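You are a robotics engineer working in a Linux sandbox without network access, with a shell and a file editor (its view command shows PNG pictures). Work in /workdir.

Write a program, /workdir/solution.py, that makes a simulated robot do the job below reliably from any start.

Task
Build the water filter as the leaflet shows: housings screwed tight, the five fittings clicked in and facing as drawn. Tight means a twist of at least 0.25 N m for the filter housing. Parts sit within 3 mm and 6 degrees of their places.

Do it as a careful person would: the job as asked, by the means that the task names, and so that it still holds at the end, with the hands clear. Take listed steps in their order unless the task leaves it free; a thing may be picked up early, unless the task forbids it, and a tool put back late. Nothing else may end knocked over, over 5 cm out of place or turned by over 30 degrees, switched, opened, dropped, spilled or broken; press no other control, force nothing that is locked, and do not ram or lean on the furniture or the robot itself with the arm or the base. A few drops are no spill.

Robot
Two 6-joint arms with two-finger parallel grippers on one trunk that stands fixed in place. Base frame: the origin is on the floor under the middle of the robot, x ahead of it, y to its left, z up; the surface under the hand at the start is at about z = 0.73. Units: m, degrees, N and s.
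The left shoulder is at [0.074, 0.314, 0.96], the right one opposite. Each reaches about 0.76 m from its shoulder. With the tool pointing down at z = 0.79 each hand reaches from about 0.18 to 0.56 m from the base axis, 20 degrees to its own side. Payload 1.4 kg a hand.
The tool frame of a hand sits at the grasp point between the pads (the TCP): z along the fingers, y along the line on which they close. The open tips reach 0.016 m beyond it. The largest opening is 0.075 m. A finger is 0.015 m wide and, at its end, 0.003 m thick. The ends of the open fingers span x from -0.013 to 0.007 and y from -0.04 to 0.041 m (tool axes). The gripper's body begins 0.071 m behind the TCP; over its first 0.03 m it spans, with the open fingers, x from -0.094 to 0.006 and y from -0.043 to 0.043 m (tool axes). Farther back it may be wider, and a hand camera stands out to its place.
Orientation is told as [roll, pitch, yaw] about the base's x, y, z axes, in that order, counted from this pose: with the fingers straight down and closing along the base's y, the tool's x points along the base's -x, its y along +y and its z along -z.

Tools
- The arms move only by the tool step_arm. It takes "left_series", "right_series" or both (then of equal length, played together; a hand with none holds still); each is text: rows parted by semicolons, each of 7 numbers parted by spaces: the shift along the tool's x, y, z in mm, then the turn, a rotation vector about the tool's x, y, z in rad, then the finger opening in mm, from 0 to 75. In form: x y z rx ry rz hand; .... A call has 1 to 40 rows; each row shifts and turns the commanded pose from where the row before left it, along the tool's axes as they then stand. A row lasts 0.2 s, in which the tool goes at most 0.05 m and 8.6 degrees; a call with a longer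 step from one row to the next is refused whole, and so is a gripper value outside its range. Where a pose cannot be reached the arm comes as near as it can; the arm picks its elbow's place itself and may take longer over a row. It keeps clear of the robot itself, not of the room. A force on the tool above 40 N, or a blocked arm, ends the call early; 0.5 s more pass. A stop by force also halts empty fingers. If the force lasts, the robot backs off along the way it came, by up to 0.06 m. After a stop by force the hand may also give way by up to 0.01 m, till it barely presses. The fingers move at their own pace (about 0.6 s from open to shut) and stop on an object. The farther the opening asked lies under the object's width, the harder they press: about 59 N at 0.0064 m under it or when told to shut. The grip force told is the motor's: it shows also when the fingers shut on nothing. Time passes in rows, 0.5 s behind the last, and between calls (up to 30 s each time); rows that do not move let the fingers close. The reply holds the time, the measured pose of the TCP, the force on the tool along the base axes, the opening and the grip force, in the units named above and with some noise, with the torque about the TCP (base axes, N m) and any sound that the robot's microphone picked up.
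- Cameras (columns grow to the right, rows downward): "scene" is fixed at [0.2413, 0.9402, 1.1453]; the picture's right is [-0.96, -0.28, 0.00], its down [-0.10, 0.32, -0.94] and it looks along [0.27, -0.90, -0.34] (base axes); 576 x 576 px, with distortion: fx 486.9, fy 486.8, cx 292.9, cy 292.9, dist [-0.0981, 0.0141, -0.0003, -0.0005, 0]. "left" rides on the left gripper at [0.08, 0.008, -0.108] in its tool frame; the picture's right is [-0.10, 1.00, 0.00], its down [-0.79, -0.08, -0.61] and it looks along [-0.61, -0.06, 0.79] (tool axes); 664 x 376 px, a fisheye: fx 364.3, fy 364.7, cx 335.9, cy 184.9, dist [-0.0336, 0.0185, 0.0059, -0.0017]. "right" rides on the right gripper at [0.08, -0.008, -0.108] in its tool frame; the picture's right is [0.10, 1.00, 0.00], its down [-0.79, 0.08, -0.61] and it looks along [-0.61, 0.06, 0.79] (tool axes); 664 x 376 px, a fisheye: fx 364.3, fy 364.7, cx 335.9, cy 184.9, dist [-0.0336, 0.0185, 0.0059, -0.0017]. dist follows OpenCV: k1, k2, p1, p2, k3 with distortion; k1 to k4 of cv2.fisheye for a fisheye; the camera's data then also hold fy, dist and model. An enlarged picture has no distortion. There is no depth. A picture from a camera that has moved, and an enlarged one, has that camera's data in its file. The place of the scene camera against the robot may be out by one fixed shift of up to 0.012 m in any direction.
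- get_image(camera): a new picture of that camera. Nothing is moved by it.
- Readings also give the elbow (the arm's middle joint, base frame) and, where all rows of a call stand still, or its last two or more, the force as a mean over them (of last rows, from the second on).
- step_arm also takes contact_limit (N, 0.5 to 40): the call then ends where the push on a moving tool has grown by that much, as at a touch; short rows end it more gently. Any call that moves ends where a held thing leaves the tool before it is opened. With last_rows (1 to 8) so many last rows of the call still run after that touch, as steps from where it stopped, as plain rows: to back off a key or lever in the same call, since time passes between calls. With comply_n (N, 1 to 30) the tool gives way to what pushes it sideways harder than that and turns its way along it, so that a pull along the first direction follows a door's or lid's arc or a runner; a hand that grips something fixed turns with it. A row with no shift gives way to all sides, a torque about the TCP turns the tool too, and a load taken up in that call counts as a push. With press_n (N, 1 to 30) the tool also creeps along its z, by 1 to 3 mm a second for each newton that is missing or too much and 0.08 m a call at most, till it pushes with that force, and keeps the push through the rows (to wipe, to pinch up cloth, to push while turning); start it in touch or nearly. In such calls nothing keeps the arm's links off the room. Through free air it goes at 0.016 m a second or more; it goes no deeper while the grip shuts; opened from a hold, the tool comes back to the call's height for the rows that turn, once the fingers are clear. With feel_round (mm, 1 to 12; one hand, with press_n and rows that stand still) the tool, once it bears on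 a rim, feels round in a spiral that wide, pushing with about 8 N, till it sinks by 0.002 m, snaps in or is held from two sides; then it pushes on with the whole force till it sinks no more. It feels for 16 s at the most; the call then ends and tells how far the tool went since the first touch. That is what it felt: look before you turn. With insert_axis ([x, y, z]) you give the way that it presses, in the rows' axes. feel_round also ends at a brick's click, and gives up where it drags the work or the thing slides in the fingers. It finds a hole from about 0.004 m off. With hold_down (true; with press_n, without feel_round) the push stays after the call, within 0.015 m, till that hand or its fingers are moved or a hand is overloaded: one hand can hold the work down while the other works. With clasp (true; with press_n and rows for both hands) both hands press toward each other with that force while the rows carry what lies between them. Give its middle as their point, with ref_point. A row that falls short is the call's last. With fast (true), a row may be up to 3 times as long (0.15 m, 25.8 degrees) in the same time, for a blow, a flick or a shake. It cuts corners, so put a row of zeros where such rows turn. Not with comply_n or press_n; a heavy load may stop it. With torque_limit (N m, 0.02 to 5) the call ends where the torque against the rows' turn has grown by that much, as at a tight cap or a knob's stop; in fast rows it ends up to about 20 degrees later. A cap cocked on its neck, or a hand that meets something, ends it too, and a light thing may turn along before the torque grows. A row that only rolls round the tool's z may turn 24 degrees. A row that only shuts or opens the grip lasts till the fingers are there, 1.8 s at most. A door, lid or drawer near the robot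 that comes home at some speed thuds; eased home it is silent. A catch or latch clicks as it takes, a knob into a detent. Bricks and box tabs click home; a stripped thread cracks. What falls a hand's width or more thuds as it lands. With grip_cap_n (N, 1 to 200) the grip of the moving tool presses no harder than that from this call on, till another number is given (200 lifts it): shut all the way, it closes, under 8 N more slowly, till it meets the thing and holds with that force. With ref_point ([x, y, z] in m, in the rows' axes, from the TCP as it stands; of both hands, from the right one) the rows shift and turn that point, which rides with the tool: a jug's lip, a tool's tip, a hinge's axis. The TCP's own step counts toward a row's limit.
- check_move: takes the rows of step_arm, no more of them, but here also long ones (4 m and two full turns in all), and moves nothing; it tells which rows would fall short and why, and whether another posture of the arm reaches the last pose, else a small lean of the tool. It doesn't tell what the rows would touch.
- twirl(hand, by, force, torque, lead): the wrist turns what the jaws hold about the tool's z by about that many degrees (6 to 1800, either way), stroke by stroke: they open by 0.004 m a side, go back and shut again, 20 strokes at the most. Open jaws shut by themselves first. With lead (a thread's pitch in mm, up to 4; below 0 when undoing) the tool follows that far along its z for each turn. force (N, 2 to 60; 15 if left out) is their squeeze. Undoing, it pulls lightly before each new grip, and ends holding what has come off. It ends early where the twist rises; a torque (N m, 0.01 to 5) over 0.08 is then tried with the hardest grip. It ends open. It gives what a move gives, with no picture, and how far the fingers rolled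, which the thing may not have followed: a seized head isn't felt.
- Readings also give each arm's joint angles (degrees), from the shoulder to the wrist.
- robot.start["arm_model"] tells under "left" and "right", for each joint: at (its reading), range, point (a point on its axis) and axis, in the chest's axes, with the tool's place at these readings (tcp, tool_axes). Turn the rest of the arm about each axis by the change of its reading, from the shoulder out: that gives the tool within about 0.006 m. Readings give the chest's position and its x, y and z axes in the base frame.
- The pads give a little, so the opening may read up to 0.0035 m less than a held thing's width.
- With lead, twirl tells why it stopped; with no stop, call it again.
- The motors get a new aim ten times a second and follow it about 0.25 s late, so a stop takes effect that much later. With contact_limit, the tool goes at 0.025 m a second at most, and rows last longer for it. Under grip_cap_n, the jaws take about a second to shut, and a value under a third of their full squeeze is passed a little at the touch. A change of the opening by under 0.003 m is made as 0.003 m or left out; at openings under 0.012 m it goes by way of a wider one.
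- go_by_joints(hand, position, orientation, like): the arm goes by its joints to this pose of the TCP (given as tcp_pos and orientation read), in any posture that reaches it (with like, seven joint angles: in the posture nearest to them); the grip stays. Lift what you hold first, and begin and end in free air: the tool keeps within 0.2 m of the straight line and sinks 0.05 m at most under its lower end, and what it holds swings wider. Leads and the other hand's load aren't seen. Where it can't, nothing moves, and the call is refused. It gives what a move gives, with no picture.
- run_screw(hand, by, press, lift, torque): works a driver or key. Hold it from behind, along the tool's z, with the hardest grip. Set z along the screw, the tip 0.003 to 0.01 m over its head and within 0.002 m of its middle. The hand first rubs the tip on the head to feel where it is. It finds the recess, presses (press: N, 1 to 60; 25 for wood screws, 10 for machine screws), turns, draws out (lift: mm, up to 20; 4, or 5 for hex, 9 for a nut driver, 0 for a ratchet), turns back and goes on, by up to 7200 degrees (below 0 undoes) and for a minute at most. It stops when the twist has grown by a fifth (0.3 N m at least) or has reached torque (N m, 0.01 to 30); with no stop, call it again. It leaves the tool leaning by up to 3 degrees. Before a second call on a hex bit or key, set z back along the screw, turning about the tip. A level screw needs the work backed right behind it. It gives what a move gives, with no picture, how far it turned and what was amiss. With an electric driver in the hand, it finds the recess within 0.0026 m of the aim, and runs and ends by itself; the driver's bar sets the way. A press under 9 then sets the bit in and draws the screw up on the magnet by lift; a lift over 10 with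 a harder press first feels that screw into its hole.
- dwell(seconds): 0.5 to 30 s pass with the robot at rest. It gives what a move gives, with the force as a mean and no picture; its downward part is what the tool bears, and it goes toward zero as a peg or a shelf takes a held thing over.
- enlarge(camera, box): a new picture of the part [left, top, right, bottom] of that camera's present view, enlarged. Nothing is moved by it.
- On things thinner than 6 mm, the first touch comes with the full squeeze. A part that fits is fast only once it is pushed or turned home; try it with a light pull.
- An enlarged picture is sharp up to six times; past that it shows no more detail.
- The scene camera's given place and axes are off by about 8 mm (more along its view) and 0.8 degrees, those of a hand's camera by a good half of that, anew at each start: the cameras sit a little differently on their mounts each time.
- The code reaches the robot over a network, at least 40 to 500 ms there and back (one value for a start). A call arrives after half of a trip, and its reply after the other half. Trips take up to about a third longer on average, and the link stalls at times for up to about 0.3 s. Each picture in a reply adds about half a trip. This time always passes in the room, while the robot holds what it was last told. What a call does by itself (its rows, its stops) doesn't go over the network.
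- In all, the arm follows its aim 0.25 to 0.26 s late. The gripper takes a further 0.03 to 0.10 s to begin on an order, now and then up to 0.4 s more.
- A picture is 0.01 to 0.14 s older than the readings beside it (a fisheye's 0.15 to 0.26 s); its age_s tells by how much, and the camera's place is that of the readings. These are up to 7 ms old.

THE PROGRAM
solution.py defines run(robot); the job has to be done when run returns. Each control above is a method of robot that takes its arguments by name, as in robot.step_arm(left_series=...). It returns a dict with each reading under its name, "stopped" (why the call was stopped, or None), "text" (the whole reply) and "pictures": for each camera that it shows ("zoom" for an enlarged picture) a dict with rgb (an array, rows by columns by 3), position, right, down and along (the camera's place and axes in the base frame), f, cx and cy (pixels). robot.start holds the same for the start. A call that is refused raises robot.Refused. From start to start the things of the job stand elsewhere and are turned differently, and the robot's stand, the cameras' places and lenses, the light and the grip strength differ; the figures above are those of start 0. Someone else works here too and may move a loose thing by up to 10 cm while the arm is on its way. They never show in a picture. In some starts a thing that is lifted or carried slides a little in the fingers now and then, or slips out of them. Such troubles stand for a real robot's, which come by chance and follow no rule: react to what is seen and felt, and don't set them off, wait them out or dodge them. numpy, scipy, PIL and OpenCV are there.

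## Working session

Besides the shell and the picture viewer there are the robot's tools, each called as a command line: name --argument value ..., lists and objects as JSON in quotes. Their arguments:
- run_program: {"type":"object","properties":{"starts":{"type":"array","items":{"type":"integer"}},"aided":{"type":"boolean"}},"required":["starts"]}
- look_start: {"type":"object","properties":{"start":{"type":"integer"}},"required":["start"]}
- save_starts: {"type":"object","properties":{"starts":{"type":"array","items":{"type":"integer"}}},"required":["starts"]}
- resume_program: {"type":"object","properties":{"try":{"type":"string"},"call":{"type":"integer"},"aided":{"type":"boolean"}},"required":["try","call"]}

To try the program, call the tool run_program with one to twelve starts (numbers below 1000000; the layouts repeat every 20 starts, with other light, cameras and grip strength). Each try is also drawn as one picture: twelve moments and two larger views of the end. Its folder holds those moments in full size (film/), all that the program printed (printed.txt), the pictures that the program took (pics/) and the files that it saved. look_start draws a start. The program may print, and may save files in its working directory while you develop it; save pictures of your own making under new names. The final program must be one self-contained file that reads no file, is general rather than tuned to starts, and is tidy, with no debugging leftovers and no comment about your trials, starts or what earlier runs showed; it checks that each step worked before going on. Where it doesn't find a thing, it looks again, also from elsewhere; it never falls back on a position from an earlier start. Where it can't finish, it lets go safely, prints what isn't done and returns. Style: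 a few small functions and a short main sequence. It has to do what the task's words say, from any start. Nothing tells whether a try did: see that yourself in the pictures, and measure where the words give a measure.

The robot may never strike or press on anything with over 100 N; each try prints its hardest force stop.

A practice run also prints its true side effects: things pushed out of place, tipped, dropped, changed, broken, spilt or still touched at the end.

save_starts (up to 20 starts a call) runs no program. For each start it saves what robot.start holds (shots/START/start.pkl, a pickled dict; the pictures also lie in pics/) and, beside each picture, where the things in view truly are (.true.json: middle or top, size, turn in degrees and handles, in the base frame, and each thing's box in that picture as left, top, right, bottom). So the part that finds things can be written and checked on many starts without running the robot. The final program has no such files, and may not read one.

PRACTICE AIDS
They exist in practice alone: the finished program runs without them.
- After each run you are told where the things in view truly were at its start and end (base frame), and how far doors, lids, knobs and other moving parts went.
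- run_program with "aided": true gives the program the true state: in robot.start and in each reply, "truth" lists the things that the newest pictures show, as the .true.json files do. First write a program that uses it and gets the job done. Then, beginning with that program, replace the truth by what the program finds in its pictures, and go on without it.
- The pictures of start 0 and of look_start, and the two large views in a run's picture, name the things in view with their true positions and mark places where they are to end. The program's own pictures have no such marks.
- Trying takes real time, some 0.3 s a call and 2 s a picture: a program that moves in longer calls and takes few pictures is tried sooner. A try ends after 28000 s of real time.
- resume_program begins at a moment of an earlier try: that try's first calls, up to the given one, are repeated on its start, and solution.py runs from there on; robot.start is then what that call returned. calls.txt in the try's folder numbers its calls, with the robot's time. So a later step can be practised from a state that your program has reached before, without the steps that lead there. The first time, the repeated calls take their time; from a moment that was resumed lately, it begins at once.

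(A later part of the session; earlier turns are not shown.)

run_program --starts '[23,1,2,4,5,6]' --aided true

```text
start 23: the program ran to its end; ended at 855 s after 332 calls; force stops 0; side effects: none; picture: runs/048_start23/film.png
truly, at the start (base frame, m): sealing ring middle [0.395, 0.267, 0.755], turned -90.0 degrees; sediment cartridge middle [0.595, 0.345, 0.796], turned -90.0 degrees; centring cap middle [0.495, 0.265, 0.752], turned -90.0 degrees; sealing ring middle [0.395, 0.345, 0.755], turned -90.0 degrees; carbon cartridge middle [0.595, 0.425, 0.796], turned -90.0 degrees; centring cap middle [0.495, 0.345, 0.752], turned -90.0 degrees; sealing ring middle [0.395, 0.423, 0.755], turned -90.0 degrees; resin cartridge middle [0.595, 0.265, 0.796], turned -90.0 degrees; centring cap middle [0.495, 0.425, 0.752], turned -90.0 degrees; top brace middle [0.38, 0.055, 0.751], turned -90.0 degrees; filter housing middle [0.595, -0.155, 0.811], turned -90.0 degrees; filter housing middle [0.595, -0.24, 0.811], turned -90.0 degrees; filter housing middle [0.595, -0.325, 0.811], turned -90.0 degrees; inlet elbow middle [0.385, -0.32, 0.77], turned -90.0 degrees; pressure gauge middle [0.385, -0.265, 0.766], turned -90.0 degrees; drain stopper middle [0.385, -0.14, 0.763], turned -90.0 degrees
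truly, at the end (base frame, m): sealing ring middle [0.567, 0.139, 0.777], turned -96.0 degrees; sediment cartridge middle [0.595, 0.345, 0.796], turned -90.0 degrees; centring cap middle [0.495, 0.265, 0.752], turned -90.0 degrees; sealing ring middle [0.567, 0.055, 0.777], turned -123.0 degrees; carbon cartridge middle [0.595, 0.425, 0.796], turned -90.0 degrees; centring cap middle [0.495, 0.345, 0.752], turned -90.0 degrees; sealing ring middle [0.566, -0.03, 0.777], turned -137.0 degrees; resin cartridge middle [0.595, 0.265, 0.796], turned -90.0 degrees; centring cap middle [0.495, 0.425, 0.752], turned -90.0 degrees; top brace middle [0.38, 0.055, 0.751], turned -90.0 degrees; filter housing middle [0.595, -0.155, 0.811], turned -91.0 degrees; filter housing middle [0.595, -0.24, 0.811], turned -90.0 degrees; filter housing middle [0.595, -0.325, 0.811], turned -90.0 degrees; inlet elbow middle [0.486, 0.186, 0.784], turned -87.0 degrees; pressure gauge middle [0.385, -0.265, 0.766], turned -90.0 degrees; drain stopper middle [0.385, -0.14, 0.763], turned -90.0 degrees

start 1: the program ran to its end; ended at 904 s after 345 calls; force stops 0; side effects: none; picture: runs/048_start1/film.png
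truly, at the start (base frame, m): sealing ring middle [0.395, 0.267, 0.755], turned -90.0 degrees; sediment cartridge middle [0.595, 0.345, 0.796], turned -90.0 degrees; centring cap middle [0.495, 0.265, 0.752], turned -90.0 degrees; sealing ring middle [0.395, 0.345, 0.755], turned -90.0 degrees; carbon cartridge middle [0.595, 0.425, 0.796], turned -90.0 degrees; centring cap middle [0.495, 0.345, 0.752], turned -90.0 degrees; sealing ring middle [0.395, 0.423, 0.755], turned -90.0 degrees; resin cartridge middle [0.595, 0.265, 0.796], turned -90.0 degrees; centring cap middle [0.495, 0.425, 0.752], turned -90.0 degrees; top brace middle [0.38, 0.055, 0.751], turned -90.0 degrees; filter housing middle [0.595, -0.155, 0.811], turned -90.0 degrees; filter housing middle [0.595, -0.24, 0.811], turned -90.0 degrees; filter housing middle [0.595, -0.325, 0.811], turned -90.0 degrees; inlet elbow middle [0.385, -0.32, 0.77], turned -90.0 degrees; pressure gauge middle [0.385, -0.265, 0.766], turned -90.0 degrees; drain stopper middle [0.385, -0.14, 0.763], turned -90.0 degrees
truly, at the end (base frame, m): sealing ring middle [0.565, 0.141, 0.777], turned -166.0 degrees; sediment cartridge middle [0.595, 0.345, 0.796], turned -90.0 degrees; centring cap middle [0.495, 0.265, 0.752], turned -90.0 degrees; sealing ring middle [0.566, 0.056, 0.777], turned -119.0 degrees; carbon cartridge middle [0.595, 0.425, 0.796], turned -90.0 degrees; centring cap middle [0.495, 0.345, 0.752], turned -90.0 degrees; sealing ring middle [0.571, -0.03, 0.788], turned -126.0 degrees; resin cartridge middle [0.595, 0.265, 0.796], turned -90.0 degrees; centring cap middle [0.495, 0.425, 0.752], turned -90.0 degrees; top brace middle [0.38, 0.055, 0.751], turned -90.0 degrees; filter housing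 middle [0.595, -0.155, 0.811], turned -91.0 degrees; filter housing middle [0.595, -0.24, 0.811], turned -90.0 degrees; filter housing middle [0.595, -0.325, 0.811], turned -90.0 degrees; inlet elbow middle [0.485, 0.186, 0.784], turned -92.0 degrees; pressure gauge middle [0.385, -0.265, 0.766], turned -90.0 degrees; drain stopper middle [0.385, -0.14, 0.763], turned -90.0 degrees

start 2: the program ran to its end; ended at 1361 s after 529 calls; force stops 0; side effects: none; picture: runs/048_start2/film.png
truly, at the start (base frame, m): sealing ring middle [0.395, 0.267, 0.755], turned -90.0 degrees; sediment cartridge middle [0.595, 0.345, 0.796], turned -90.0 degrees; centring cap middle [0.495, 0.265, 0.752], turned -90.0 degrees; sealing ring middle [0.395, 0.345, 0.755], turned -90.0 degrees; carbon cartridge middle [0.595, 0.425, 0.796], turned -90.0 degrees; centring cap middle [0.495, 0.345, 0.752], turned -90.0 degrees; sealing ring middle [0.395, 0.423, 0.755], turned -90.0 degrees; resin cartridge middle [0.595, 0.265, 0.796], turned -90.0 degrees; centring cap middle [0.495, 0.425, 0.752], turned -90.0 degrees; top brace middle [0.38, 0.055, 0.751], turned -90.0 degrees; filter housing middle [0.595, -0.155, 0.811], turned -90.0 degrees; filter housing middle [0.595, -0.24, 0.811], turned -90.0 degrees; filter housing middle [0.595, -0.325, 0.811], turned -90.0 degrees; inlet elbow middle [0.385, -0.32, 0.77], turned -90.0 degrees; pressure gauge middle [0.385, -0.265, 0.766], turned -90.0 degrees; drain stopper middle [0.385, -0.14, 0.763], turned -90.0 degrees
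truly, at the end (base frame, m): sealing ring middle [0.567, 0.14, 0.777], turned -119.0 degrees; sediment cartridge middle [0.595, 0.345, 0.796], turned -90.0 degrees; centring cap middle [0.495, 0.265, 0.752], turned -90.0 degrees; sealing ring middle [0.567, 0.056, 0.777], turned -143.0 degrees; carbon cartridge middle [0.595, 0.425, 0.796], turned -90.0 degrees; centring cap middle [0.495, 0.345, 0.752], turned -90.0 degrees; sealing ring middle [0.567, -0.031, 0.777], turned -136.0 degrees; resin cartridge middle [0.595, 0.265, 0.796], turned -90.0 degrees; centring cap middle [0.495, 0.425, 0.752], turned -90.0 degrees; top brace middle [0.38, 0.055, 0.751], turned -90.0 degrees; filter housing middle [0.595, -0.155, 0.811], turned -91.0 degrees; filter housing middle [0.595, -0.24, 0.811], turned -90.0 degrees; filter housing middle [0.595, -0.325, 0.811], turned -90.0 degrees; inlet elbow middle [0.486, 0.186, 0.784], turned -86.0 degrees; pressure gauge middle [0.385, -0.265, 0.766], turned -90.0 degrees; drain stopper middle [0.385, -0.14, 0.763], turned -90.0 degrees

start 4: the program ran to its end; ended at 991 s after 440 calls; force stops 0; side effects: none; picture: runs/048_start4/film.png
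truly, at the start (base frame, m): sealing ring middle [0.395, 0.267, 0.755], turned -90.0 degrees; sediment cartridge middle [0.595, 0.345, 0.796], turned -90.0 degrees; centring cap middle [0.495, 0.265, 0.752], turned -90.0 degrees; sealing ring middle [0.395, 0.345, 0.755], turned -90.0 degrees; carbon cartridge middle [0.595, 0.425, 0.796], turned -90.0 degrees; centring cap middle [0.495, 0.345, 0.752], turned -90.0 degrees; sealing ring middle [0.395, 0.423, 0.755], turned -90.0 degrees; resin cartridge middle [0.595, 0.265, 0.796], turned -90.0 degrees; centring cap middle [0.495, 0.425, 0.752], turned -90.0 degrees; top brace middle [0.38, 0.055, 0.751], turned -90.0 degrees; filter housing middle [0.595, -0.155, 0.811], turned -90.0 degrees; filter housing middle [0.595, -0.24, 0.811], turned -90.0 degrees; filter housing middle [0.595, -0.325, 0.811], turned -90.0 degrees; inlet elbow middle [0.385, -0.32, 0.77], turned -90.0 degrees; pressure gauge middle [0.385, -0.265, 0.766], turned -90.0 degrees; drain stopper middle [0.385, -0.14, 0.763], turned -90.0 degrees
truly, at the end (base frame, m): sealing ring middle [0.567, 0.141, 0.777], turned -98.0 degrees; sediment cartridge middle [0.595, 0.345, 0.796], turned -90.0 degrees; centring cap middle [0.495, 0.265, 0.752], turned -90.0 degrees; sealing ring middle [0.566, 0.056, 0.777], turned -116.0 degrees; carbon cartridge middle [0.595, 0.425, 0.796], turned -90.0 degrees; centring cap middle [0.495, 0.345, 0.752], turned -90.0 degrees; sealing ring middle [0.567, -0.03, 0.777], turned -175.0 degrees; resin cartridge middle [0.595, 0.265, 0.796], turned -90.0 degrees; centring cap middle [0.495, 0.425, 0.752], turned -90.0 degrees; top brace middle [0.38, 0.055, 0.751], turned -90.0 degrees; filter housing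 middle [0.595, -0.155, 0.811], turned -90.0 degrees; filter housing middle [0.595, -0.24, 0.811], turned -90.0 degrees; filter housing middle [0.595, -0.325, 0.811], turned -90.0 degrees; inlet elbow middle [0.486, 0.186, 0.784], turned -89.0 degrees; pressure gauge middle [0.385, -0.265, 0.766], turned -90.0 degrees; drain stopper middle [0.385, -0.14, 0.763], turned -90.0 degrees

start 5: the program ran to its end; ended at 1578 s after 545 calls; force stops 0; side effects: none; picture: runs/048_start5/film.png
truly, at the start (base frame, m): sealing ring middle [0.395, 0.267, 0.755], turned -90.0 degrees; sediment cartridge middle [0.595, 0.345, 0.796], turned -90.0 degrees; centring cap middle [0.495, 0.265, 0.752], turned -90.0 degrees; sealing ring middle [0.395, 0.345, 0.755], turned -90.0 degrees; carbon cartridge middle [0.595, 0.425, 0.796], turned -90.0 degrees; centring cap middle [0.495, 0.345, 0.752], turned -90.0 degrees; sealing ring middle [0.395, 0.423, 0.755], turned -90.0 degrees; resin cartridge middle [0.595, 0.265, 0.796], turned -90.0 degrees; centring cap middle [0.495, 0.425, 0.752], turned -90.0 degrees; top brace middle [0.38, 0.055, 0.751], turned -90.0 degrees; filter housing middle [0.595, -0.155, 0.811], turned -90.0 degrees; filter housing middle [0.595, -0.24, 0.811], turned -90.0 degrees; filter housing middle [0.595, -0.325, 0.811], turned -90.0 degrees; inlet elbow middle [0.385, -0.32, 0.77], turned -90.0 degrees; pressure gauge middle [0.385, -0.265, 0.766], turned -90.0 degrees; drain stopper middle [0.385, -0.14, 0.763], turned -90.0 degrees
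truly, at the end (base frame, m): sealing ring middle [0.567, 0.14, 0.784], turned -116.0 degrees; sediment cartridge middle [0.595, 0.345, 0.796], turned -90.0 degrees; centring cap middle [0.495, 0.265, 0.752], turned -90.0 degrees; sealing ring middle [0.567, 0.056, 0.777], turned -93.0 degrees; carbon cartridge middle [0.595, 0.425, 0.796], turned -90.0 degrees; centring cap middle [0.495, 0.345, 0.752], turned -90.0 degrees; sealing ring middle [0.567, -0.03, 0.777], turned -138.0 degrees; resin cartridge middle [0.595, 0.265, 0.796], turned -90.0 degrees; centring cap middle [0.495, 0.425, 0.752], turned -90.0 degrees; top brace middle [0.38, 0.055, 0.751], turned -90.0 degrees; filter housing middle [0.596, -0.155, 0.811], turned -91.0 degrees; filter housing middle [0.595, -0.24, 0.811], turned -90.0 degrees; filter housing middle [0.595, -0.325, 0.811], turned -90.0 degrees; inlet elbow middle [0.487, 0.187, 0.784], turned -91.0 degrees; pressure gauge middle [0.385, -0.265, 0.766], turned -90.0 degrees; drain stopper middle [0.385, -0.14, 0.763], turned -90.0 degrees

start 6: the program ran to its end; ended at 1154 s after 417 calls; force stops 0; side effects: none; picture: runs/048_start6/film.png
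truly, at the start (base frame, m): sealing ring middle [0.395, 0.267, 0.755], turned -90.0 degrees; sediment cartridge middle [0.595, 0.345, 0.796], turned -90.0 degrees; centring cap middle [0.495, 0.265, 0.752], turned -90.0 degrees; sealing ring middle [0.395, 0.345, 0.755], turned -90.0 degrees; carbon cartridge middle [0.595, 0.425, 0.796], turned -90.0 degrees; centring cap middle [0.495, 0.345, 0.752], turned -90.0 degrees; sealing ring middle [0.395, 0.423, 0.755], turned -90.0 degrees; resin cartridge middle [0.595, 0.265, 0.796], turned -90.0 degrees; centring cap middle [0.495, 0.425, 0.752], turned -90.0 degrees; top brace middle [0.38, 0.055, 0.751], turned -90.0 degrees; filter housing middle [0.595, -0.155, 0.811], turned -90.0 degrees; filter housing middle [0.595, -0.24, 0.811], turned -90.0 degrees; filter housing middle [0.595, -0.325, 0.811], turned -90.0 degrees; inlet elbow middle [0.385, -0.32, 0.77], turned -90.0 degrees; pressure gauge middle [0.385, -0.265, 0.766], turned -90.0 degrees; drain stopper middle [0.385, -0.14, 0.763], turned -90.0 degrees
truly, at the end (base frame, m): sealing ring middle [0.566, 0.14, 0.777], turned -166.0 degrees; sediment cartridge middle [0.595, 0.345, 0.796], turned -90.0 degrees; centring cap middle [0.495, 0.265, 0.752], turned -90.0 degrees; sealing ring middle [0.566, 0.056, 0.777], turned -155.0 degrees; carbon cartridge middle [0.595, 0.425, 0.796], turned -90.0 degrees; centring cap middle [0.495, 0.345, 0.752], turned -90.0 degrees; sealing ring middle [0.567, -0.029, 0.777], turned -155.0 degrees; resin cartridge middle [0.595, 0.265, 0.796], turned -90.0 degrees; centring cap middle [0.495, 0.425, 0.752], turned -90.0 degrees; top brace middle [0.38, 0.055, 0.751], turned -90.0 degrees; filter housing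 middle [0.6, -0.15, 0.811], turned -92.0 degrees; filter housing middle [0.595, -0.24, 0.811], turned -90.0 degrees; filter housing middle [0.595, -0.325, 0.811], turned -90.0 degrees; inlet elbow middle [0.487, 0.186, 0.784], turned -93.0 degrees; pressure gauge middle [0.385, -0.265, 0.766], turned -90.0 degrees; drain stopper middle [0.385, -0.14, 0.763], turned -90.0 degrees
```

```bash
cd /workdir; for d in runs/048*; do echo $d; grep -E 'WEDGE|down|GAVE|Error|#|Trying|OFF|TOUCH|FINAL|^ [0-9]+ hook_ring' $d/out.txt | sed -E 's/^ [0-9]+ hook_ring.* (T[-0-9][^ ]*).*/h:\1/; s/\{.heard.: //' | cut -c1-90 | tr -s ' ' | sed 's/ down//' | tr '\n' '|' | sed 's/WEDGE/\n  W/g; s/OFF/\n  OFF/g'; echo; done
```

```text
runs/048_start1

  W 45 T38,84,12/-120.0/20| 0.10 T36,84,12/-120.0/20| 0.13 T36,84,12/-121.0/19|h:T32,79,35/-160.0/33|h:T34,85,11/-164.0/10|h:T26,77,34/-165.0/22|h:T34,85,12/-166.0/4|h:T30,75,39/-167.0/19|h:T34,85,11/-167.0/6|h:T32,76,41/-167.0/21|h:T34,85,10/-166.0/7|h:T34,75,42/-167.0/20|h:T34,85,11/-166.0/6|h:T32,76,40/-168.0/20|h:T34,85,11/-167.0/6| 1.00 T34,86,2/-166.0/0|
  W 120 T36,1,11/-121.0/18| 1.00 T34,1,2/-120.0/0|
  W 60 T38,-85,13/-127.0/21| # 170 {'right hand out of reach, approached as far as the arm can': 'row 2 (row 2: the |Trying again: the right arm was held up (row 2 (row 2: the arm would meet the other arm; s| # 175 {'left hand out of reach, approached as far as the arm can': 'row 3 (row 3: the a| # 177 {'right hand out of reach, approached as far as the arm can': 'row 1 (row 1: the | # 178 {'left hand out of reach, approached as far as the arm can': 'row 1 (row 1: the a|GAVE UP the left arm was held up (row 1 (row 1: the arm would meet the other arm; short by| # 181 {'left hand out of reach, approached as far as the arm can': 'row 1 (row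 1: the a|
  OFF elbow -8| # 243 'snap'}| # 258 'pop'}| # 272 'snap'}|FINAL elbow ['snap', 'pop', 'snap'] T-48,131,9/-92.0/0|Trying again: the tap is not in the fingers.|GAVE UP not found: tap|
runs/048_start2

  W 90 T36,86,11/-119.0/18| 0.23 T34,85,10/-120.0/12| 0.23 T34,85,10/-120.0/12| 0.23 T34,85,9/-120.0/12| 0.23 T34,85,9/-120.0/11| 0.21 T34,85,9/-120.0/11| 0.23 T34,85,9/-120.0/11| 0.27 T34,85,9/-120.0/11| 0.23 T34,85,9/-119.0/10|Trying again: the ring 1 is not seated.| 0.27 T34,85,9/-119.0/10| 0.27 T34,85,9/-119.0/10| 1.00 T34,85,2/-119.0/0|
  W -90 T34,-2,12/-121.0/20| 0.33 T32,-2,12/-120.0/20| 0.33 T32,-3,13/-121.0/21|h:T32,-5,38/-145.0/23|h:T34,0,13/-144.0/10|h:T30,-3,39/-145.0/23|h:T34,0,12/-144.0/11|h:T28,-5,43/-144.0/19|h:T34,1,17/-143.0/4|h:T30,-5,40/-144.0/18|h:T34,1,16/-143.0/5|h:T28,-8,45/-144.0/20|h:T34,0,15/-143.0/6|h:T28,-8,45/-144.0/20|h:T34,0,16/-143.0/7|Trying again: the ring 2 does not go over its collar.|h:T32,-7,46/-144.0/20|h:T36,-2,18/-144.0/5|h:T32,-9,42/-145.0/20|h:T34,-2,16/-144.0/5|h:T30,-8,40/-144.0/20|h:T34,0,13/-144.0/9| 1.00 T34,1,2/-143.0/0|
  W 90 T38,-84,12/-138.0/21| # 292 {'right hand out of reach, approached as far as the arm can': 'row 3 (row 3: the |Trying again: the right arm was held up (row 3 (row 3: the arm would meet the other arm; s| # 297 {'right hand out of reach, approached as far as the arm can': 'row 3 (row 3: the | 0.07 T36,-84,12/-138.0/20| 0.20 T36,-85,10/-138.0/15| 0.20 T36,-85,10/-138.0/15| 0.20 T36,-85,10/-138.0/15| 0.20 T36,-85,10/-138.0/15| 0.20 T36,-85,10/-138.0/15| 0.20 T36,-85,10/-138.0/15| 0.20 T36,-85,10/-138.0/15|Trying again: the ring 3 is not seated.| 0.20 T36,-85,10/-137.0/15| 0.20 T34,-85,10/-137.0/15| 1.00 T34,-86,2/-136.0/0|
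  OFF elbow 8| # 448 'snap'}| # 460 'pop'}| # 463 'snap'}|FINAL elbow ['snap', 'pop', 'snap'] T-46,131,9/-86.0/0|Trying again: the tap is not where it was.|GAVE UP not found: tap|
runs/048_start23

  W 45 T38,86,13/-120.0/21| 0.23 T38,88,13/-124.0/21| 0.23 T38,88,13/-124.0/21|h:T42,93,41/-95.0/22|h:T34,85,13/-96.0/8| 1.00 T34,84,2/-96.0/0|
  W 135 T36,2,12/-121.0/21| 0.20 T34,1,11/-122.0/16| 0.43 T34,0,9/-123.0/10| 0.37 T34,0,9/-123.0/10| 0.30 T34,0,9/-123.0/10| 0.37 T34,0,9/-123.0/9| 0.40 T34,0,9/-123.0/9| 1.00 T34,0,2/-123.0/0|
  W 45 T38,-84,12/-135.0/20| # 180 {'right hand out of reach, approached as far as the arm can': 'row 1 (row 1: the |Trying again: the right arm was held up (row 1 (row 1: the arm would meet the other arm; s| # 185 {'right hand out of reach, approached as far as the arm can': 'row 1 (row 1: the | 1.00 T34,-85,2/-137.0/0|
  OFF elbow 8| # 249 'snap'}| # 261 'pop'}| # 264 'snap'}|FINAL elbow ['snap', 'pop', 'snap'] T-46,131,9/-87.0/0|Trying again: the tap is not in the fingers.|GAVE UP not found: tap|
runs/048_start4

  W 90 T36,87,12/-120.0/21| 0.27 T38,88,13/-122.0/21| 0.27 T38,88,13/-122.0/21|h:T38,91,36/-92.0/33|h:T34,85,13/-95.0/11|h:T38,93,41/-94.0/26|h:T34,85,13/-95.0/11|h:T38,94,44/-94.0/21|h:T34,85,14/-95.0/9|h:T36,95,45/-94.0/22|h:T34,85,16/-95.0/10|h:T38,94,46/-94.0/21|h:T34,85,15/-95.0/10|h:T38,94,47/-94.0/22|h:T34,85,15/-95.0/10|Trying again: the ring 1 does not go over its collar.|h:T32,79,46/-96.0/20|h:T34,85,14/-99.0/6| 1.00 T34,86,2/-98.0/0|
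  W 60 T36,1,12/-119.0/19| 0.27 T34,0,9/-117.0/13| 0.27 T34,0,9/-117.0/12| 0.27 T34,0,9/-117.0/12| 0.27 T34,0,9/-116.0/12| 0.27 T34,0,8/-116.0/12| 0.27 T34,0,8/-116.0/12| 1.00 T34,1,2/-116.0/0|
  W -120 T34,-85,11/-130.0/17| 0.23 T34,-85,10/-131.0/13| 0.27 T34,-85,9/-131.0/12|h:T30,-88,32/-166.0/35|h:T34,-85,12/-173.0/13|h:T26,-89,36/-175.0/26|h:T34,-84,12/-173.0/9| 1.00 T34,-85,2/-175.0/0|
  OFF elbow 8| # 320 'snap'}| # 333 'pop'}| # 347 'snap'}|FINAL elbow ['snap', 'pop', 'snap'] T-46,132,9/-89.0/0|
  OFF tap -8| # 400 'snap'}|TOUCH -8.7| # 421 {'right hand out of reach, approached as far as the arm can': 'row 4 (row 4: join|Trying again: the right arm was held up (row 4 (row 4: joint 4 at its end (1 is at the sho| # 427 {'right hand out of reach, approached as far as the arm can': 'row 3 (row 3: join| # 430 {'right hand out of reach, approached as far as the arm can': 'row 4 (row 4: join|GAVE UP no free way for the right hand| p.hand.move(carried_to(p,raised(p.goal,2.5)),free=False);click_in(b,p);p.socket=s;do(b| except Trouble as t:print('GAVE UP',t);clear_hands(b)|
runs/048_start5

  W 135 T34,86,11/-124.0/18| 0.80 T34,86,11/-120.0/17| 0.73 T34,86,11/-120.0/17| 0.77 T34,85,10/-119.0/16| 0.70 T34,85,11/-119.0/16| 0.73 T34,85,10/-119.0/16| 0.73 T34,85,10/-119.0/16| 0.70 T34,85,10/-119.0/15| 0.73 T34,85,10/-119.0/15|Trying again: the ring 1 is not seated.| 0.70 T34,85,10/-119.0/15| 0.77 T34,85,10/-118.0/15| 0.80 T34,85,10/-118.0/15| 0.73 T34,85,10/-118.0/15| 0.73 T34,85,10/-118.0/15| 0.80 T34,85,10/-118.0/15| 0.77 T34,85,10/-118.0/15| 0.87 T34,85,10/-118.0/15|Trying again: the ring 1 is not seated.| 0.77 T34,85,10/-118.0/15| 0.80 T34,85,10/-118.0/15| 0.87 T34,85,10/-117.0/15| 0.83 T34,85,10/-117.0/15| 0.80 T34,85,10/-117.0/14| 0.93 T34,85,10/-117.0/14|
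  W 45 T38,0,12/-119.0/21| 0.10 T38,-1,12/-120.0/20| 0.10 T38,-1,12/-120.0/20|h:T40,5,36/-94.0/31|h:T40,1,14/-95.0/11|h:T40,8,38/-94.0/26|h:T36,0,12/-95.0/11| 0.20 T34,0,10/-96.0/13| 0.20 T34,0,10/-96.0/13| 0.23 T34,0,10/-96.0/13| 0.23 T34,0,10/-96.0/13| 0.23 T34,0,9/-95.0/13| 0.23 T34,0,9/-95.0/13|Trying again: the ring 2 is not seated.| 0.27 T34,0,9/-95.0/13| 0.27 T34,0,9/-95.0/13| 0.27 T34,0,9/-94.0/12| 0.27 T34,0,9/-94.0/12| 0.27 T34,0,8/-94.0/12| 1.00 T34,1,2/-93.0/0|
  W 90 T38,-84,13/-135.0/22| # 367 {'right hand out of reach, approached as far as the arm can': 'row 2 (row 2: the |Trying again: the right arm was held up (row 2 (row 2: the arm would meet the other arm; s| # 375 {'right hand out of reach, approached as far as the arm can': 'row 1 (row 1: the | 0.07 T36,-84,11/-134.0/18| 0.13 T36,-84,11/-134.0/18| 1.00 T34,-85,2/-138.0/0|
  OFF elbow 8| # 451 'snap'}| # 463 'pop'}| # 478 'snap'}|FINAL elbow ['snap', 'pop', 'snap'] T-46,132,9/-91.0/0|Trying again: the tap is not where it was.|GAVE UP not found: tap|
runs/048_start6

  W 45 T38,85,13/-119.0/21| 0.13 T36,84,12/-121.0/19| 0.13 T36,84,12/-121.0/19|h:T32,79,41/-163.0/26|h:T34,85,12/-165.0/15|h:T26,80,38/-164.0/25|h:T34,85,13/-165.0/10|h:T28,79,40/-164.0/23|h:T34,85,13/-166.0/9|h:T30,78,44/-167.0/23|h:T34,85,12/-167.0/10|h:T30,78,47/-166.0/24|h:T34,85,12/-167.0/10|h:T28,79,45/-167.0/24|h:T34,85,13/-167.0/9|Trying again: the ring 1 does not go over its collar.|h:T30,78,44/-168.0/20|h:T34,85,16/-167.0/6| 1.00 T34,85,2/-167.0/0|
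  W 45 T38,1,13/-119.0/21| 0.13 T36,-1,12/-118.0/20| 0.13 T36,-1,12/-118.0/20|h:T30,-6,39/-154.0/27|h:T36,0,12/-156.0/12| 1.00 T34,1,2/-155.0/0|
  W 45 T38,-88,13/-138.0/21| # 229 {'right hand out of reach, approached as far as the arm can': 'row 3 (row 3: the |Trying again: the right arm was held up (row 3 (row 3: the arm would meet the other arm; s| # 237 {'right hand out of reach, approached as far as the arm can': 'row 1 (row 1: the | 0.50 T38,-88,13/-137.0/22| 0.50 T36,-88,12/-137.0/20|h:T36,-95,39/-153.0/26|h:T32,-77,18/-153.0/4|h:T40,-94,41/-154.0/19|h:T34,-76,19/-154.0/5|h:T38,-92,39/-154.0/19|h:T38,-85,18/-155.0/5|h:T40,-93,44/-154.0/20|h:T34,-84,15/-155.0/6| 1.00 T34,-84,2/-155.0/0|
  OFF elbow -8| # 333 'snap'}| # 345 'pop'}| # 348 'snap'}|FINAL elbow ['snap', 'pop', 'snap'] T-46,131,9/-93.0/0|Trying again: the tap is not in the fingers.|GAVE UP not found: tap|
```

```bash
cd /workdir; ls; wc -l src/*.py; ls runs | tail -12; cat dev/mk.sh
```

```text
dev
pics
runs
shots
solution.py
src
src_old1
start0
  339 src/s1.py
  289 src/s2.py
  138 src/s3.py
  226 src/s4.py
  113 src/s5.py
  180 src/s6.py
  347 src/s7.py
 1632 total
047_start1
047_start2
047_start23
047_start4
047_start5
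047_start6
048_start1
048_start2
048_start23
048_start4
048_start5
048_start6
#!/bin/bash
cd /workdir; cat src/s[1-9].py dev/hooks.py dev/common.py dev/trace.py "$@" > solution.py; OMP_NUM_THREADS=1 python3 -c "import solution"
```

```bash
cd /workdir; cat src/s7.py
```

```text
# ---------------------------------------------------------------- the steps of the leaflet


def hook_ring(bench, part, collar, side=1):
    """The ring is barely wider than its collar: hook its free side over the rim, pull it tight and let it fall.
    The collar's pose is turned to the hand's heading; side tells whether the ring's left or right wall is held."""
    arm, turn = part.hand, yaw_of(inverse(part.place))

    def hooked(pull, height, tilt):
        ring = collar @ frame((0, side * (pull - 22.85), RING.mouth + height), (side * tilt, 0, 0))
        return carried_to(part, turned_by(ring @ frame((0, side * 23.7, 0)), -turn))
    bench.travel(arm, hooked(-7, 18, 20))
    for _ in range(6):
        check_grip(part)
        bench.observe([arm], [part])
        arm.settle(hooked(-7, -6, 20), (1, 2.5, 1.5), 22)
        arm.move(hooked(9, -6, 20), pace=3, free=False)
        fingertip = carry(inverse(part.place), FINGERTIP)[2]
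        arm.move(hooked(9, -5.5 - fingertip, 7.5), pace=3, free=False)
        bench.observe([arm], [part])
        aside, ahead = (inverse(collar) @ part.pose)[:2, 3]
        if abs(aside) < 1.8 and 0.2 < side * ahead < 4:
            return leave(bench, part, part.goal, FIXED)
        arm.move(hooked(-3, 8, 12), hooked(-7, 18, 20), pace=6)
    raise Trouble(f"the {part.name} does not go over its collar")


def darkness(picture, pose, radius):
    """How much of a circle round a collar is dark, as far as the picture shows it."""
    def brightness(points):
        colours, shown = picture.colours(points)
        return colours[shown & ~BASE.shape.hides(points, picture.pose[:3, 3], 1)].max(1)
    circle = brightness(carry(pose, Shape().circle(radius, 2).edges[:, :3]))
    beside = brightness(Shape().circle(37, 2, frame((*pose[:2, 3], 0))).edges[:, :3])
    return np.mean(circle < 0.35 * np.median(beside)) if min(len(circle), len(beside)) > 12 else 0


def press_ring(bench, arm, collar):
    """A falling ring may wedge at a slant: press it down with the fingers astride the collar, and look at it."""
    arm.opening, astride = 50.5, collar @ hand_pose((0, 0, 0), 32) @ frame(-FINGERTIP)
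    arm.settle(raised(astride, 22), (2.5, 1.2, 3), 14)
    arm.move(raised(astride, 3), pace=3, free=False)
    arm.move(raised(astride, 22), backed(raised(astride, 12)), pace=6)
    return bench.observe([arm])[0]


def rehook_ring(bench, part, arm, collar, picture):
    """Take a ring by the side that hangs on the rim, and hook it on anew."""
    def hanging(way):
        side, turn = way
        return darkness(picture, turned_by(collar, turn) @ frame((0, -side, 8.5), (18 * side, 0, 0)), 26)

    def grasp(side, turn):
        return turned_by(collar, turn) @ hand_pose((-5, 24.5 * side, 34), 30)
    ways = itertools.product((1, -1), range(-30, 31, 15))
    side, turn = max((way for way in ways if leeway(arm.joints_for(grasp(*way))) > 8), key=hanging, default=(1, 0))
    arm.opening = 17
    arm.settle(grasp(side, turn), (2, 1.5, 1), 20)
    arm.grip(0, RING.squeeze)
    if not grips(arm, RING):
        arm.grip(17)
        return arm.move(backed(arm.pose), pace=6)
    part.place = turned_by(collar, turn) @ frame((0, -1.5 * side, 16.5))
    part.pass_to(arm, RING.held)
    arm.move(raised(arm.pose, 20), pace=4)
    hook_ring(bench, part, collar, side)


def fit_ring(bench, part):
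    """Lay a ring round its collar, and make sure that it lies on the base all round."""
    hold = choose_hold(bench, part, raised(part.goal, RING.mouth), 25, roll=20)
    collar = turned_by(part.socket, yaw_of(hold.grasp) + hold.spin)
    if part.spread != FIXED:
        take(bench, part, hold)
        hook_ring(bench, part, collar)
    for attempt in range(8):
        picture = press_ring(bench, hold.arm, collar)
        if darkness(picture, part.goal, 27.8) > 0.9:
            return
        if attempt % 2:
            rehook_ring(bench, part, hold.arm, collar, picture)
    raise Trouble(f"the {part.name} is not seated")


def fit_on_peg(bench, part):
    """Stand a cartridge on its spigot, or a cap on its cartridge."""
    marks, goal = [other for other in bench.beneath(part) if other.kind is not RING], part.goal
    for cartridge in marks:
        goal = frame((*carry(cartridge.pose, (0, 0, 100))[:2], part.kind.seat))
    hold = choose_hold(bench, part, goal, 40)
    take(bench, part, hold)
    goal = turned_by(goal, hold.spin)
    bring(bench, part, goal, marks, watched=False)
    sink(part, goal)
    leave(bench, part, goal)
    check_seated(part)


def landmarks(bench, part):
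    """The cartridges and housings on the other collars: they stay in view where the base is hidden."""
    tallest = {}
    for other in sorted(bench.parts, key=lambda other: other.shape.skin[:, 2].max()):
        if other is not part and other.spread == SEATED and other.kind.stands == BOARD:
            tallest[round(other.pose[1, 3] / 85)] = other
    return [other for other in tallest.values() if other not in bench.beneath(part) or part.kind is BRACE]


def fit_housing(bench, part):
    """Lower a housing over its cartridge onto the start of its thread."""
    hold = choose_hold(bench, part, raised(part.goal, 5), 120)
    take(bench, part, hold)
    goal = turned_by(part.goal, hold.spin)
    bring(bench, part, goal, landmarks(bench, part), over=116)
    hold.arm.push(carried_to(part, raised(goal, 6)), goal[:3, 3], 5)
    leave(bench, part, raised(goal, 7))
    if part.share < 0.45 or height_over(part, goal) > 9:
        raise Trouble(f"the {part.name} is not on its thread")


def choose_stroke(bench, part):
    """The arm, the lean and the headings with which a housing can be turned farthest in one stroke."""
    cloud, strokes = bench.cloud([part, *bench.beneath(part)]), []
    for arm, lean in itertools.product(bench.arms, (46, 52, 58)):
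        def free(heading):
            pose = screwing_pose(part, lean, heading)
            return leeway(arm.joints_for(pose)) > 17 and bench.room(pose, cloud, 68) > 9
        runs = [list(run) for fits, run in itertools.groupby(range(90, -91, -5), free) if fits]
        strokes += [(arm, lean, run) for run in runs]
    if not strokes:
        raise Trouble(f"the {part.name} is out of reach")
    arm, lean, run = max(strokes, key=lambda stroke: len(stroke[2]))
    return arm, lean, run[max(0, len(run) - 21) // 2:][:21]


def screwing_pose(part, lean, heading):
    return turned_by(part.socket, heading) @ hand_pose((-3, 0, 111), lean)


def tighten(bench, part):
    """Screw a housing down, stroke by stroke, till the twist has risen by well over 0.25 N m.
    The squeeze is kept so low that the pads slip before the thread comes to harm."""
    arm, lean, headings = choose_stroke(bench, part)
    first, last, heading = headings[0], headings[-1], headings[len(headings) // 2]

    def swing(start, end, down=0):
        steps = np.linspace(start, end, 2 + int(abs(end - start) / 8))[1:]
        arm.move(*[raised(screwing_pose(part, lean, step), -down) for step in steps], pace=45, free=not down)
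        return arm.reply[f"{arm.name}_moment"][2]
    bench.park(bench.other(arm))
    arm.opening = 68
    bench.travel(arm, backed(screwing_pose(part, lean, heading)))
    bench.observe([arm], [part, *landmarks(bench, part)])
    arm.move(screwing_pose(part, lean, heading), pace=8)
    idle, turned, twist, squeeze = [], 0, 0, 21
    while twist < 0.4 and turned < 1700 and squeeze < 50:
        swing(heading, first)
        arm.grip(0, squeeze)
        heading, slips = first, 0
        while heading > last and twist < 0.4 and slips < 6:
            step = min(heading - last, 3 if twist > 0.13 else 20 if turned > 800 else 100)
            reading = swing(heading, heading - step, down=2)
            twist = reading - np.median(idle) if idle else 0
            if twist < 0.13:
                idle.append(reading)
            else:
                slips += 1
            heading, turned = heading - step, turned + step
        squeeze += 7 * (slips == 6)
        arm.ease()
        arm.grip(66)
    arm.move(backed(arm.pose), pace=8)
    part.place = part.goal
    bench.observe([arm], [part, *landmarks(bench, part)])
    if twist < 0.4:
        raise Trouble(f"the {part.name} does not get tight")
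    check_seated(part)


def fit_brace(bench, part):
    """The pegs are at the edge of the arms' reach, so the brace goes on tipped a little toward the robot."""
    goal = part.goal @ frame(turn=(0, -9, 0))
    part.place = turned_by(part.place, 180 * round(-yaw_of(part.place) / 180))
    hold = choose_hold(bench, part, goal, 30, spin_cost=np.inf)
    take(bench, part, hold)
    bring(bench, part, goal, landmarks(bench, part), over=18)
    sink(part, raised(part.goal @ frame(turn=(0, -5, 0)), 2))
    leave(bench, part, part.goal)
    check_seated(part)


def start_fitting(bench, part):
    """Stand a fitting in its port. It stays in the hand unless it had to be brought turned aside."""
    hold = choose_hold(bench, part, part.goal, 35, spin_cost=15)
    take(bench, part, hold)
    bench.sounds.clear()
    goal = turned_by(part.goal, hold.spin)
    bring(bench, part, goal)
    part.home = raised(goal, 2.5)
    hold.arm.push(carried_to(part, part.home), goal[:3, 3], 4)
    if hold.spin:
        leave(bench, part, part.home)


def hold_in_port(bench, part, kind=None):
    """Take hold of a fitting that stands in its port."""
    part.kind = kind or part.kind.in_port or part.kind
    seize(bench, part, choose_hold(bench, part, raised(part.goal, height_over(part, part.goal)), 0, spin_cost=np.inf))


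def turn_square(bench, part):
    """Turn a held fitting in its port to face as drawn. If it has clicked in, it has to let go of its catch first."""
    goal, way = raised(part.goal, height_over(part, part.goal)), -np.sign(yaw_of(part.pose))
    for beyond in range(2, 17, 2):
        if bench.clicked():
            part.hand.move(carried_to(part, turned_by(goal, way * beyond)), pace=12, free=False)
    part.hand.move(carried_to(part, goal), pace=12, free=False)
    part.home = part.pose


def click_in(bench, part):
    """Push a fitting harder and harder till it is heard to click."""
    for force in (10, 24, 28, 32, 36, 38, 38):
        if bench.clicked():
            break
        if not part.hand:
            hold_in_port(bench, part)
            turn_square(bench, part)
        check_grip(part)
        if part.kind is TAP:  # its round column may twist between the pads
            bench.observe(bench.arms, [part])
        part.hand.push(carried_to(part, raised(part.goal, 2)), part.goal[:3, 3], force)
        if part.hand.adrift:
            leave(bench, part, raised(part.goal, 2))
    if part.hand:
        leave(bench, part, part.goal)
    if not bench.clicked():
        raise Trouble(f"the {part.name} does not click in")


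def feel_facing(bench, part):
    """Chrome mirrors false edges, so the tap's facing is felt, with its spout between the pads."""
    hold_in_port(bench, part, SPOUT)
    part.hand.ease()
    x, y, _ = carry(inverse(part.goal), part.hand.pose[:3, 3])
    part.place = inverse(part.hand.pose) @ turned_by(part.goal, np.degrees(np.arctan2(x, -y)))


def fit_fitting(bench, part):
    """Click a fitting in and make sure that it faces as drawn; else turn it and click it in anew."""
    for _ in range(3):
        click_in(bench, part)
        if part.name == "tap":
            feel_facing(bench, part)
        elif part.share > 0.45 and abs(yaw_of(part.pose)) > 4:
            hold_in_port(bench, part)
        square = not part.hand or abs(yaw_of(part.pose)) < 4.3
        if not square:
            turn_square(bench, part)
        if part.hand:
            leave(bench, part, part.goal)
        if square and bench.clicked():
            return
    raise Trouble(f"the {part.name} does not face as drawn")


# ---------------------------------------------------------------- the job


def clear_hands(bench):
    """Put down what is held, open the fingers and take both hands away."""
    for arm in bench.arms:
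        for part in bench.load(arm):
            with suppress(Trouble):
                put_back(bench, part)
            part.pass_to(None, STANDING)
        with suppress(Trouble):
            arm.ease()
            arm.grip(min(OPEN, arm.width + 14))
            arm.move(raised(arm.pose, 20), pace=5)
    for arm in bench.arms:
        bench.park(arm)


def do(bench, step, part):
    """Do a step, with up to three fresh beginnings."""
    for left in (3, 2, 1, 0):
        try:
            return step(bench, part)
        except Trouble as trouble:
            if not left:
                raise
            print(f"Trying again: {trouble}.")
            clear_hands(bench)
            if isinstance(trouble, Missing):
                search(bench, [part])


def parts_of_the_kit():
    """All parts by name, those that are easiest to find first."""
    parts = [Part(f"{name} {k + 1}", kind) for name, kind in (("housing", HOUSING), ("cap", CAP)) for k in range(3)]
    parts += [Part(f"{name} cartridge", replace(CARTRIDGE, paint=paint), COLLARS[k])
              for name, paint, k in (("resin", ORANGE, 2), ("carbon", BLACK, 1), ("sediment", CREAM, 0))]
    parts += [Part(f"ring {k + 1}", RING) for k in range(3)] + [Part("brace", BRACE, COLLARS[1])]
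    parts += [Part(name, kind, PORTS[k]) for name, kind, k in
              (("drain", DRAIN, 2), ("valve", VALVE, 3), ("gauge", GAUGE, 1), ("tap", TAP, 4), ("elbow", ELBOW, 0))]
    return {part.name: part for part in parts}


def share_out(parts):
    """Give each of the parts that are alike a collar."""
    for kind in (RING, CAP):
        alike = sorted((part for part in parts if part.kind is kind), key=lambda part: part.pose[1, 3])
        for part, collar in zip(alike, COLLARS):
            part.socket = collar
    outer, middle, inner = sorted((part for part in parts if part.kind is HOUSING), key=lambda part: part.pose[1, 3])
    outer.socket, inner.socket, middle.socket = COLLARS


def steps_of_the_leaflet(parts):
    def in_turn(word):
        return sorted((part for part in parts.values() if word in part.name), key=lambda part: -part.socket[1, 3])
    steps = [(fit_ring, part) for part in in_turn("ring")]
    steps += [(fit_on_peg, part) for part in in_turn("cartridge") + in_turn("cap")]
    steps += [(step, part) for part in in_turn("housing") for step in (fit_housing, tighten)]
    steps += [(fit_brace, parts["brace"])]
    for name in ("drain", "valve", "gauge", "elbow", "tap"):
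        steps += [(step, parts[name]) for step in (start_fitting, fit_fitting)]
    return steps


def run(robot):
    bench, parts = Bench(robot), parts_of_the_kit()
    steps = [(None, part) for part in parts.values()]
    try:
        search(bench, list(parts.values()))
        share_out(parts.values())
        steps = steps_of_the_leaflet(parts)
        while steps:
            do(bench, *steps[0])
            steps.pop(0)
        print("The filter is built.")
    except (Trouble, robot.Refused) as trouble:
        print(f"Given up: {trouble}. Not fitted: {', '.join(dict.fromkeys(part.name for _, part in steps))}.")
    with suppress(Trouble, robot.Refused):
        clear_hands(bench)
```

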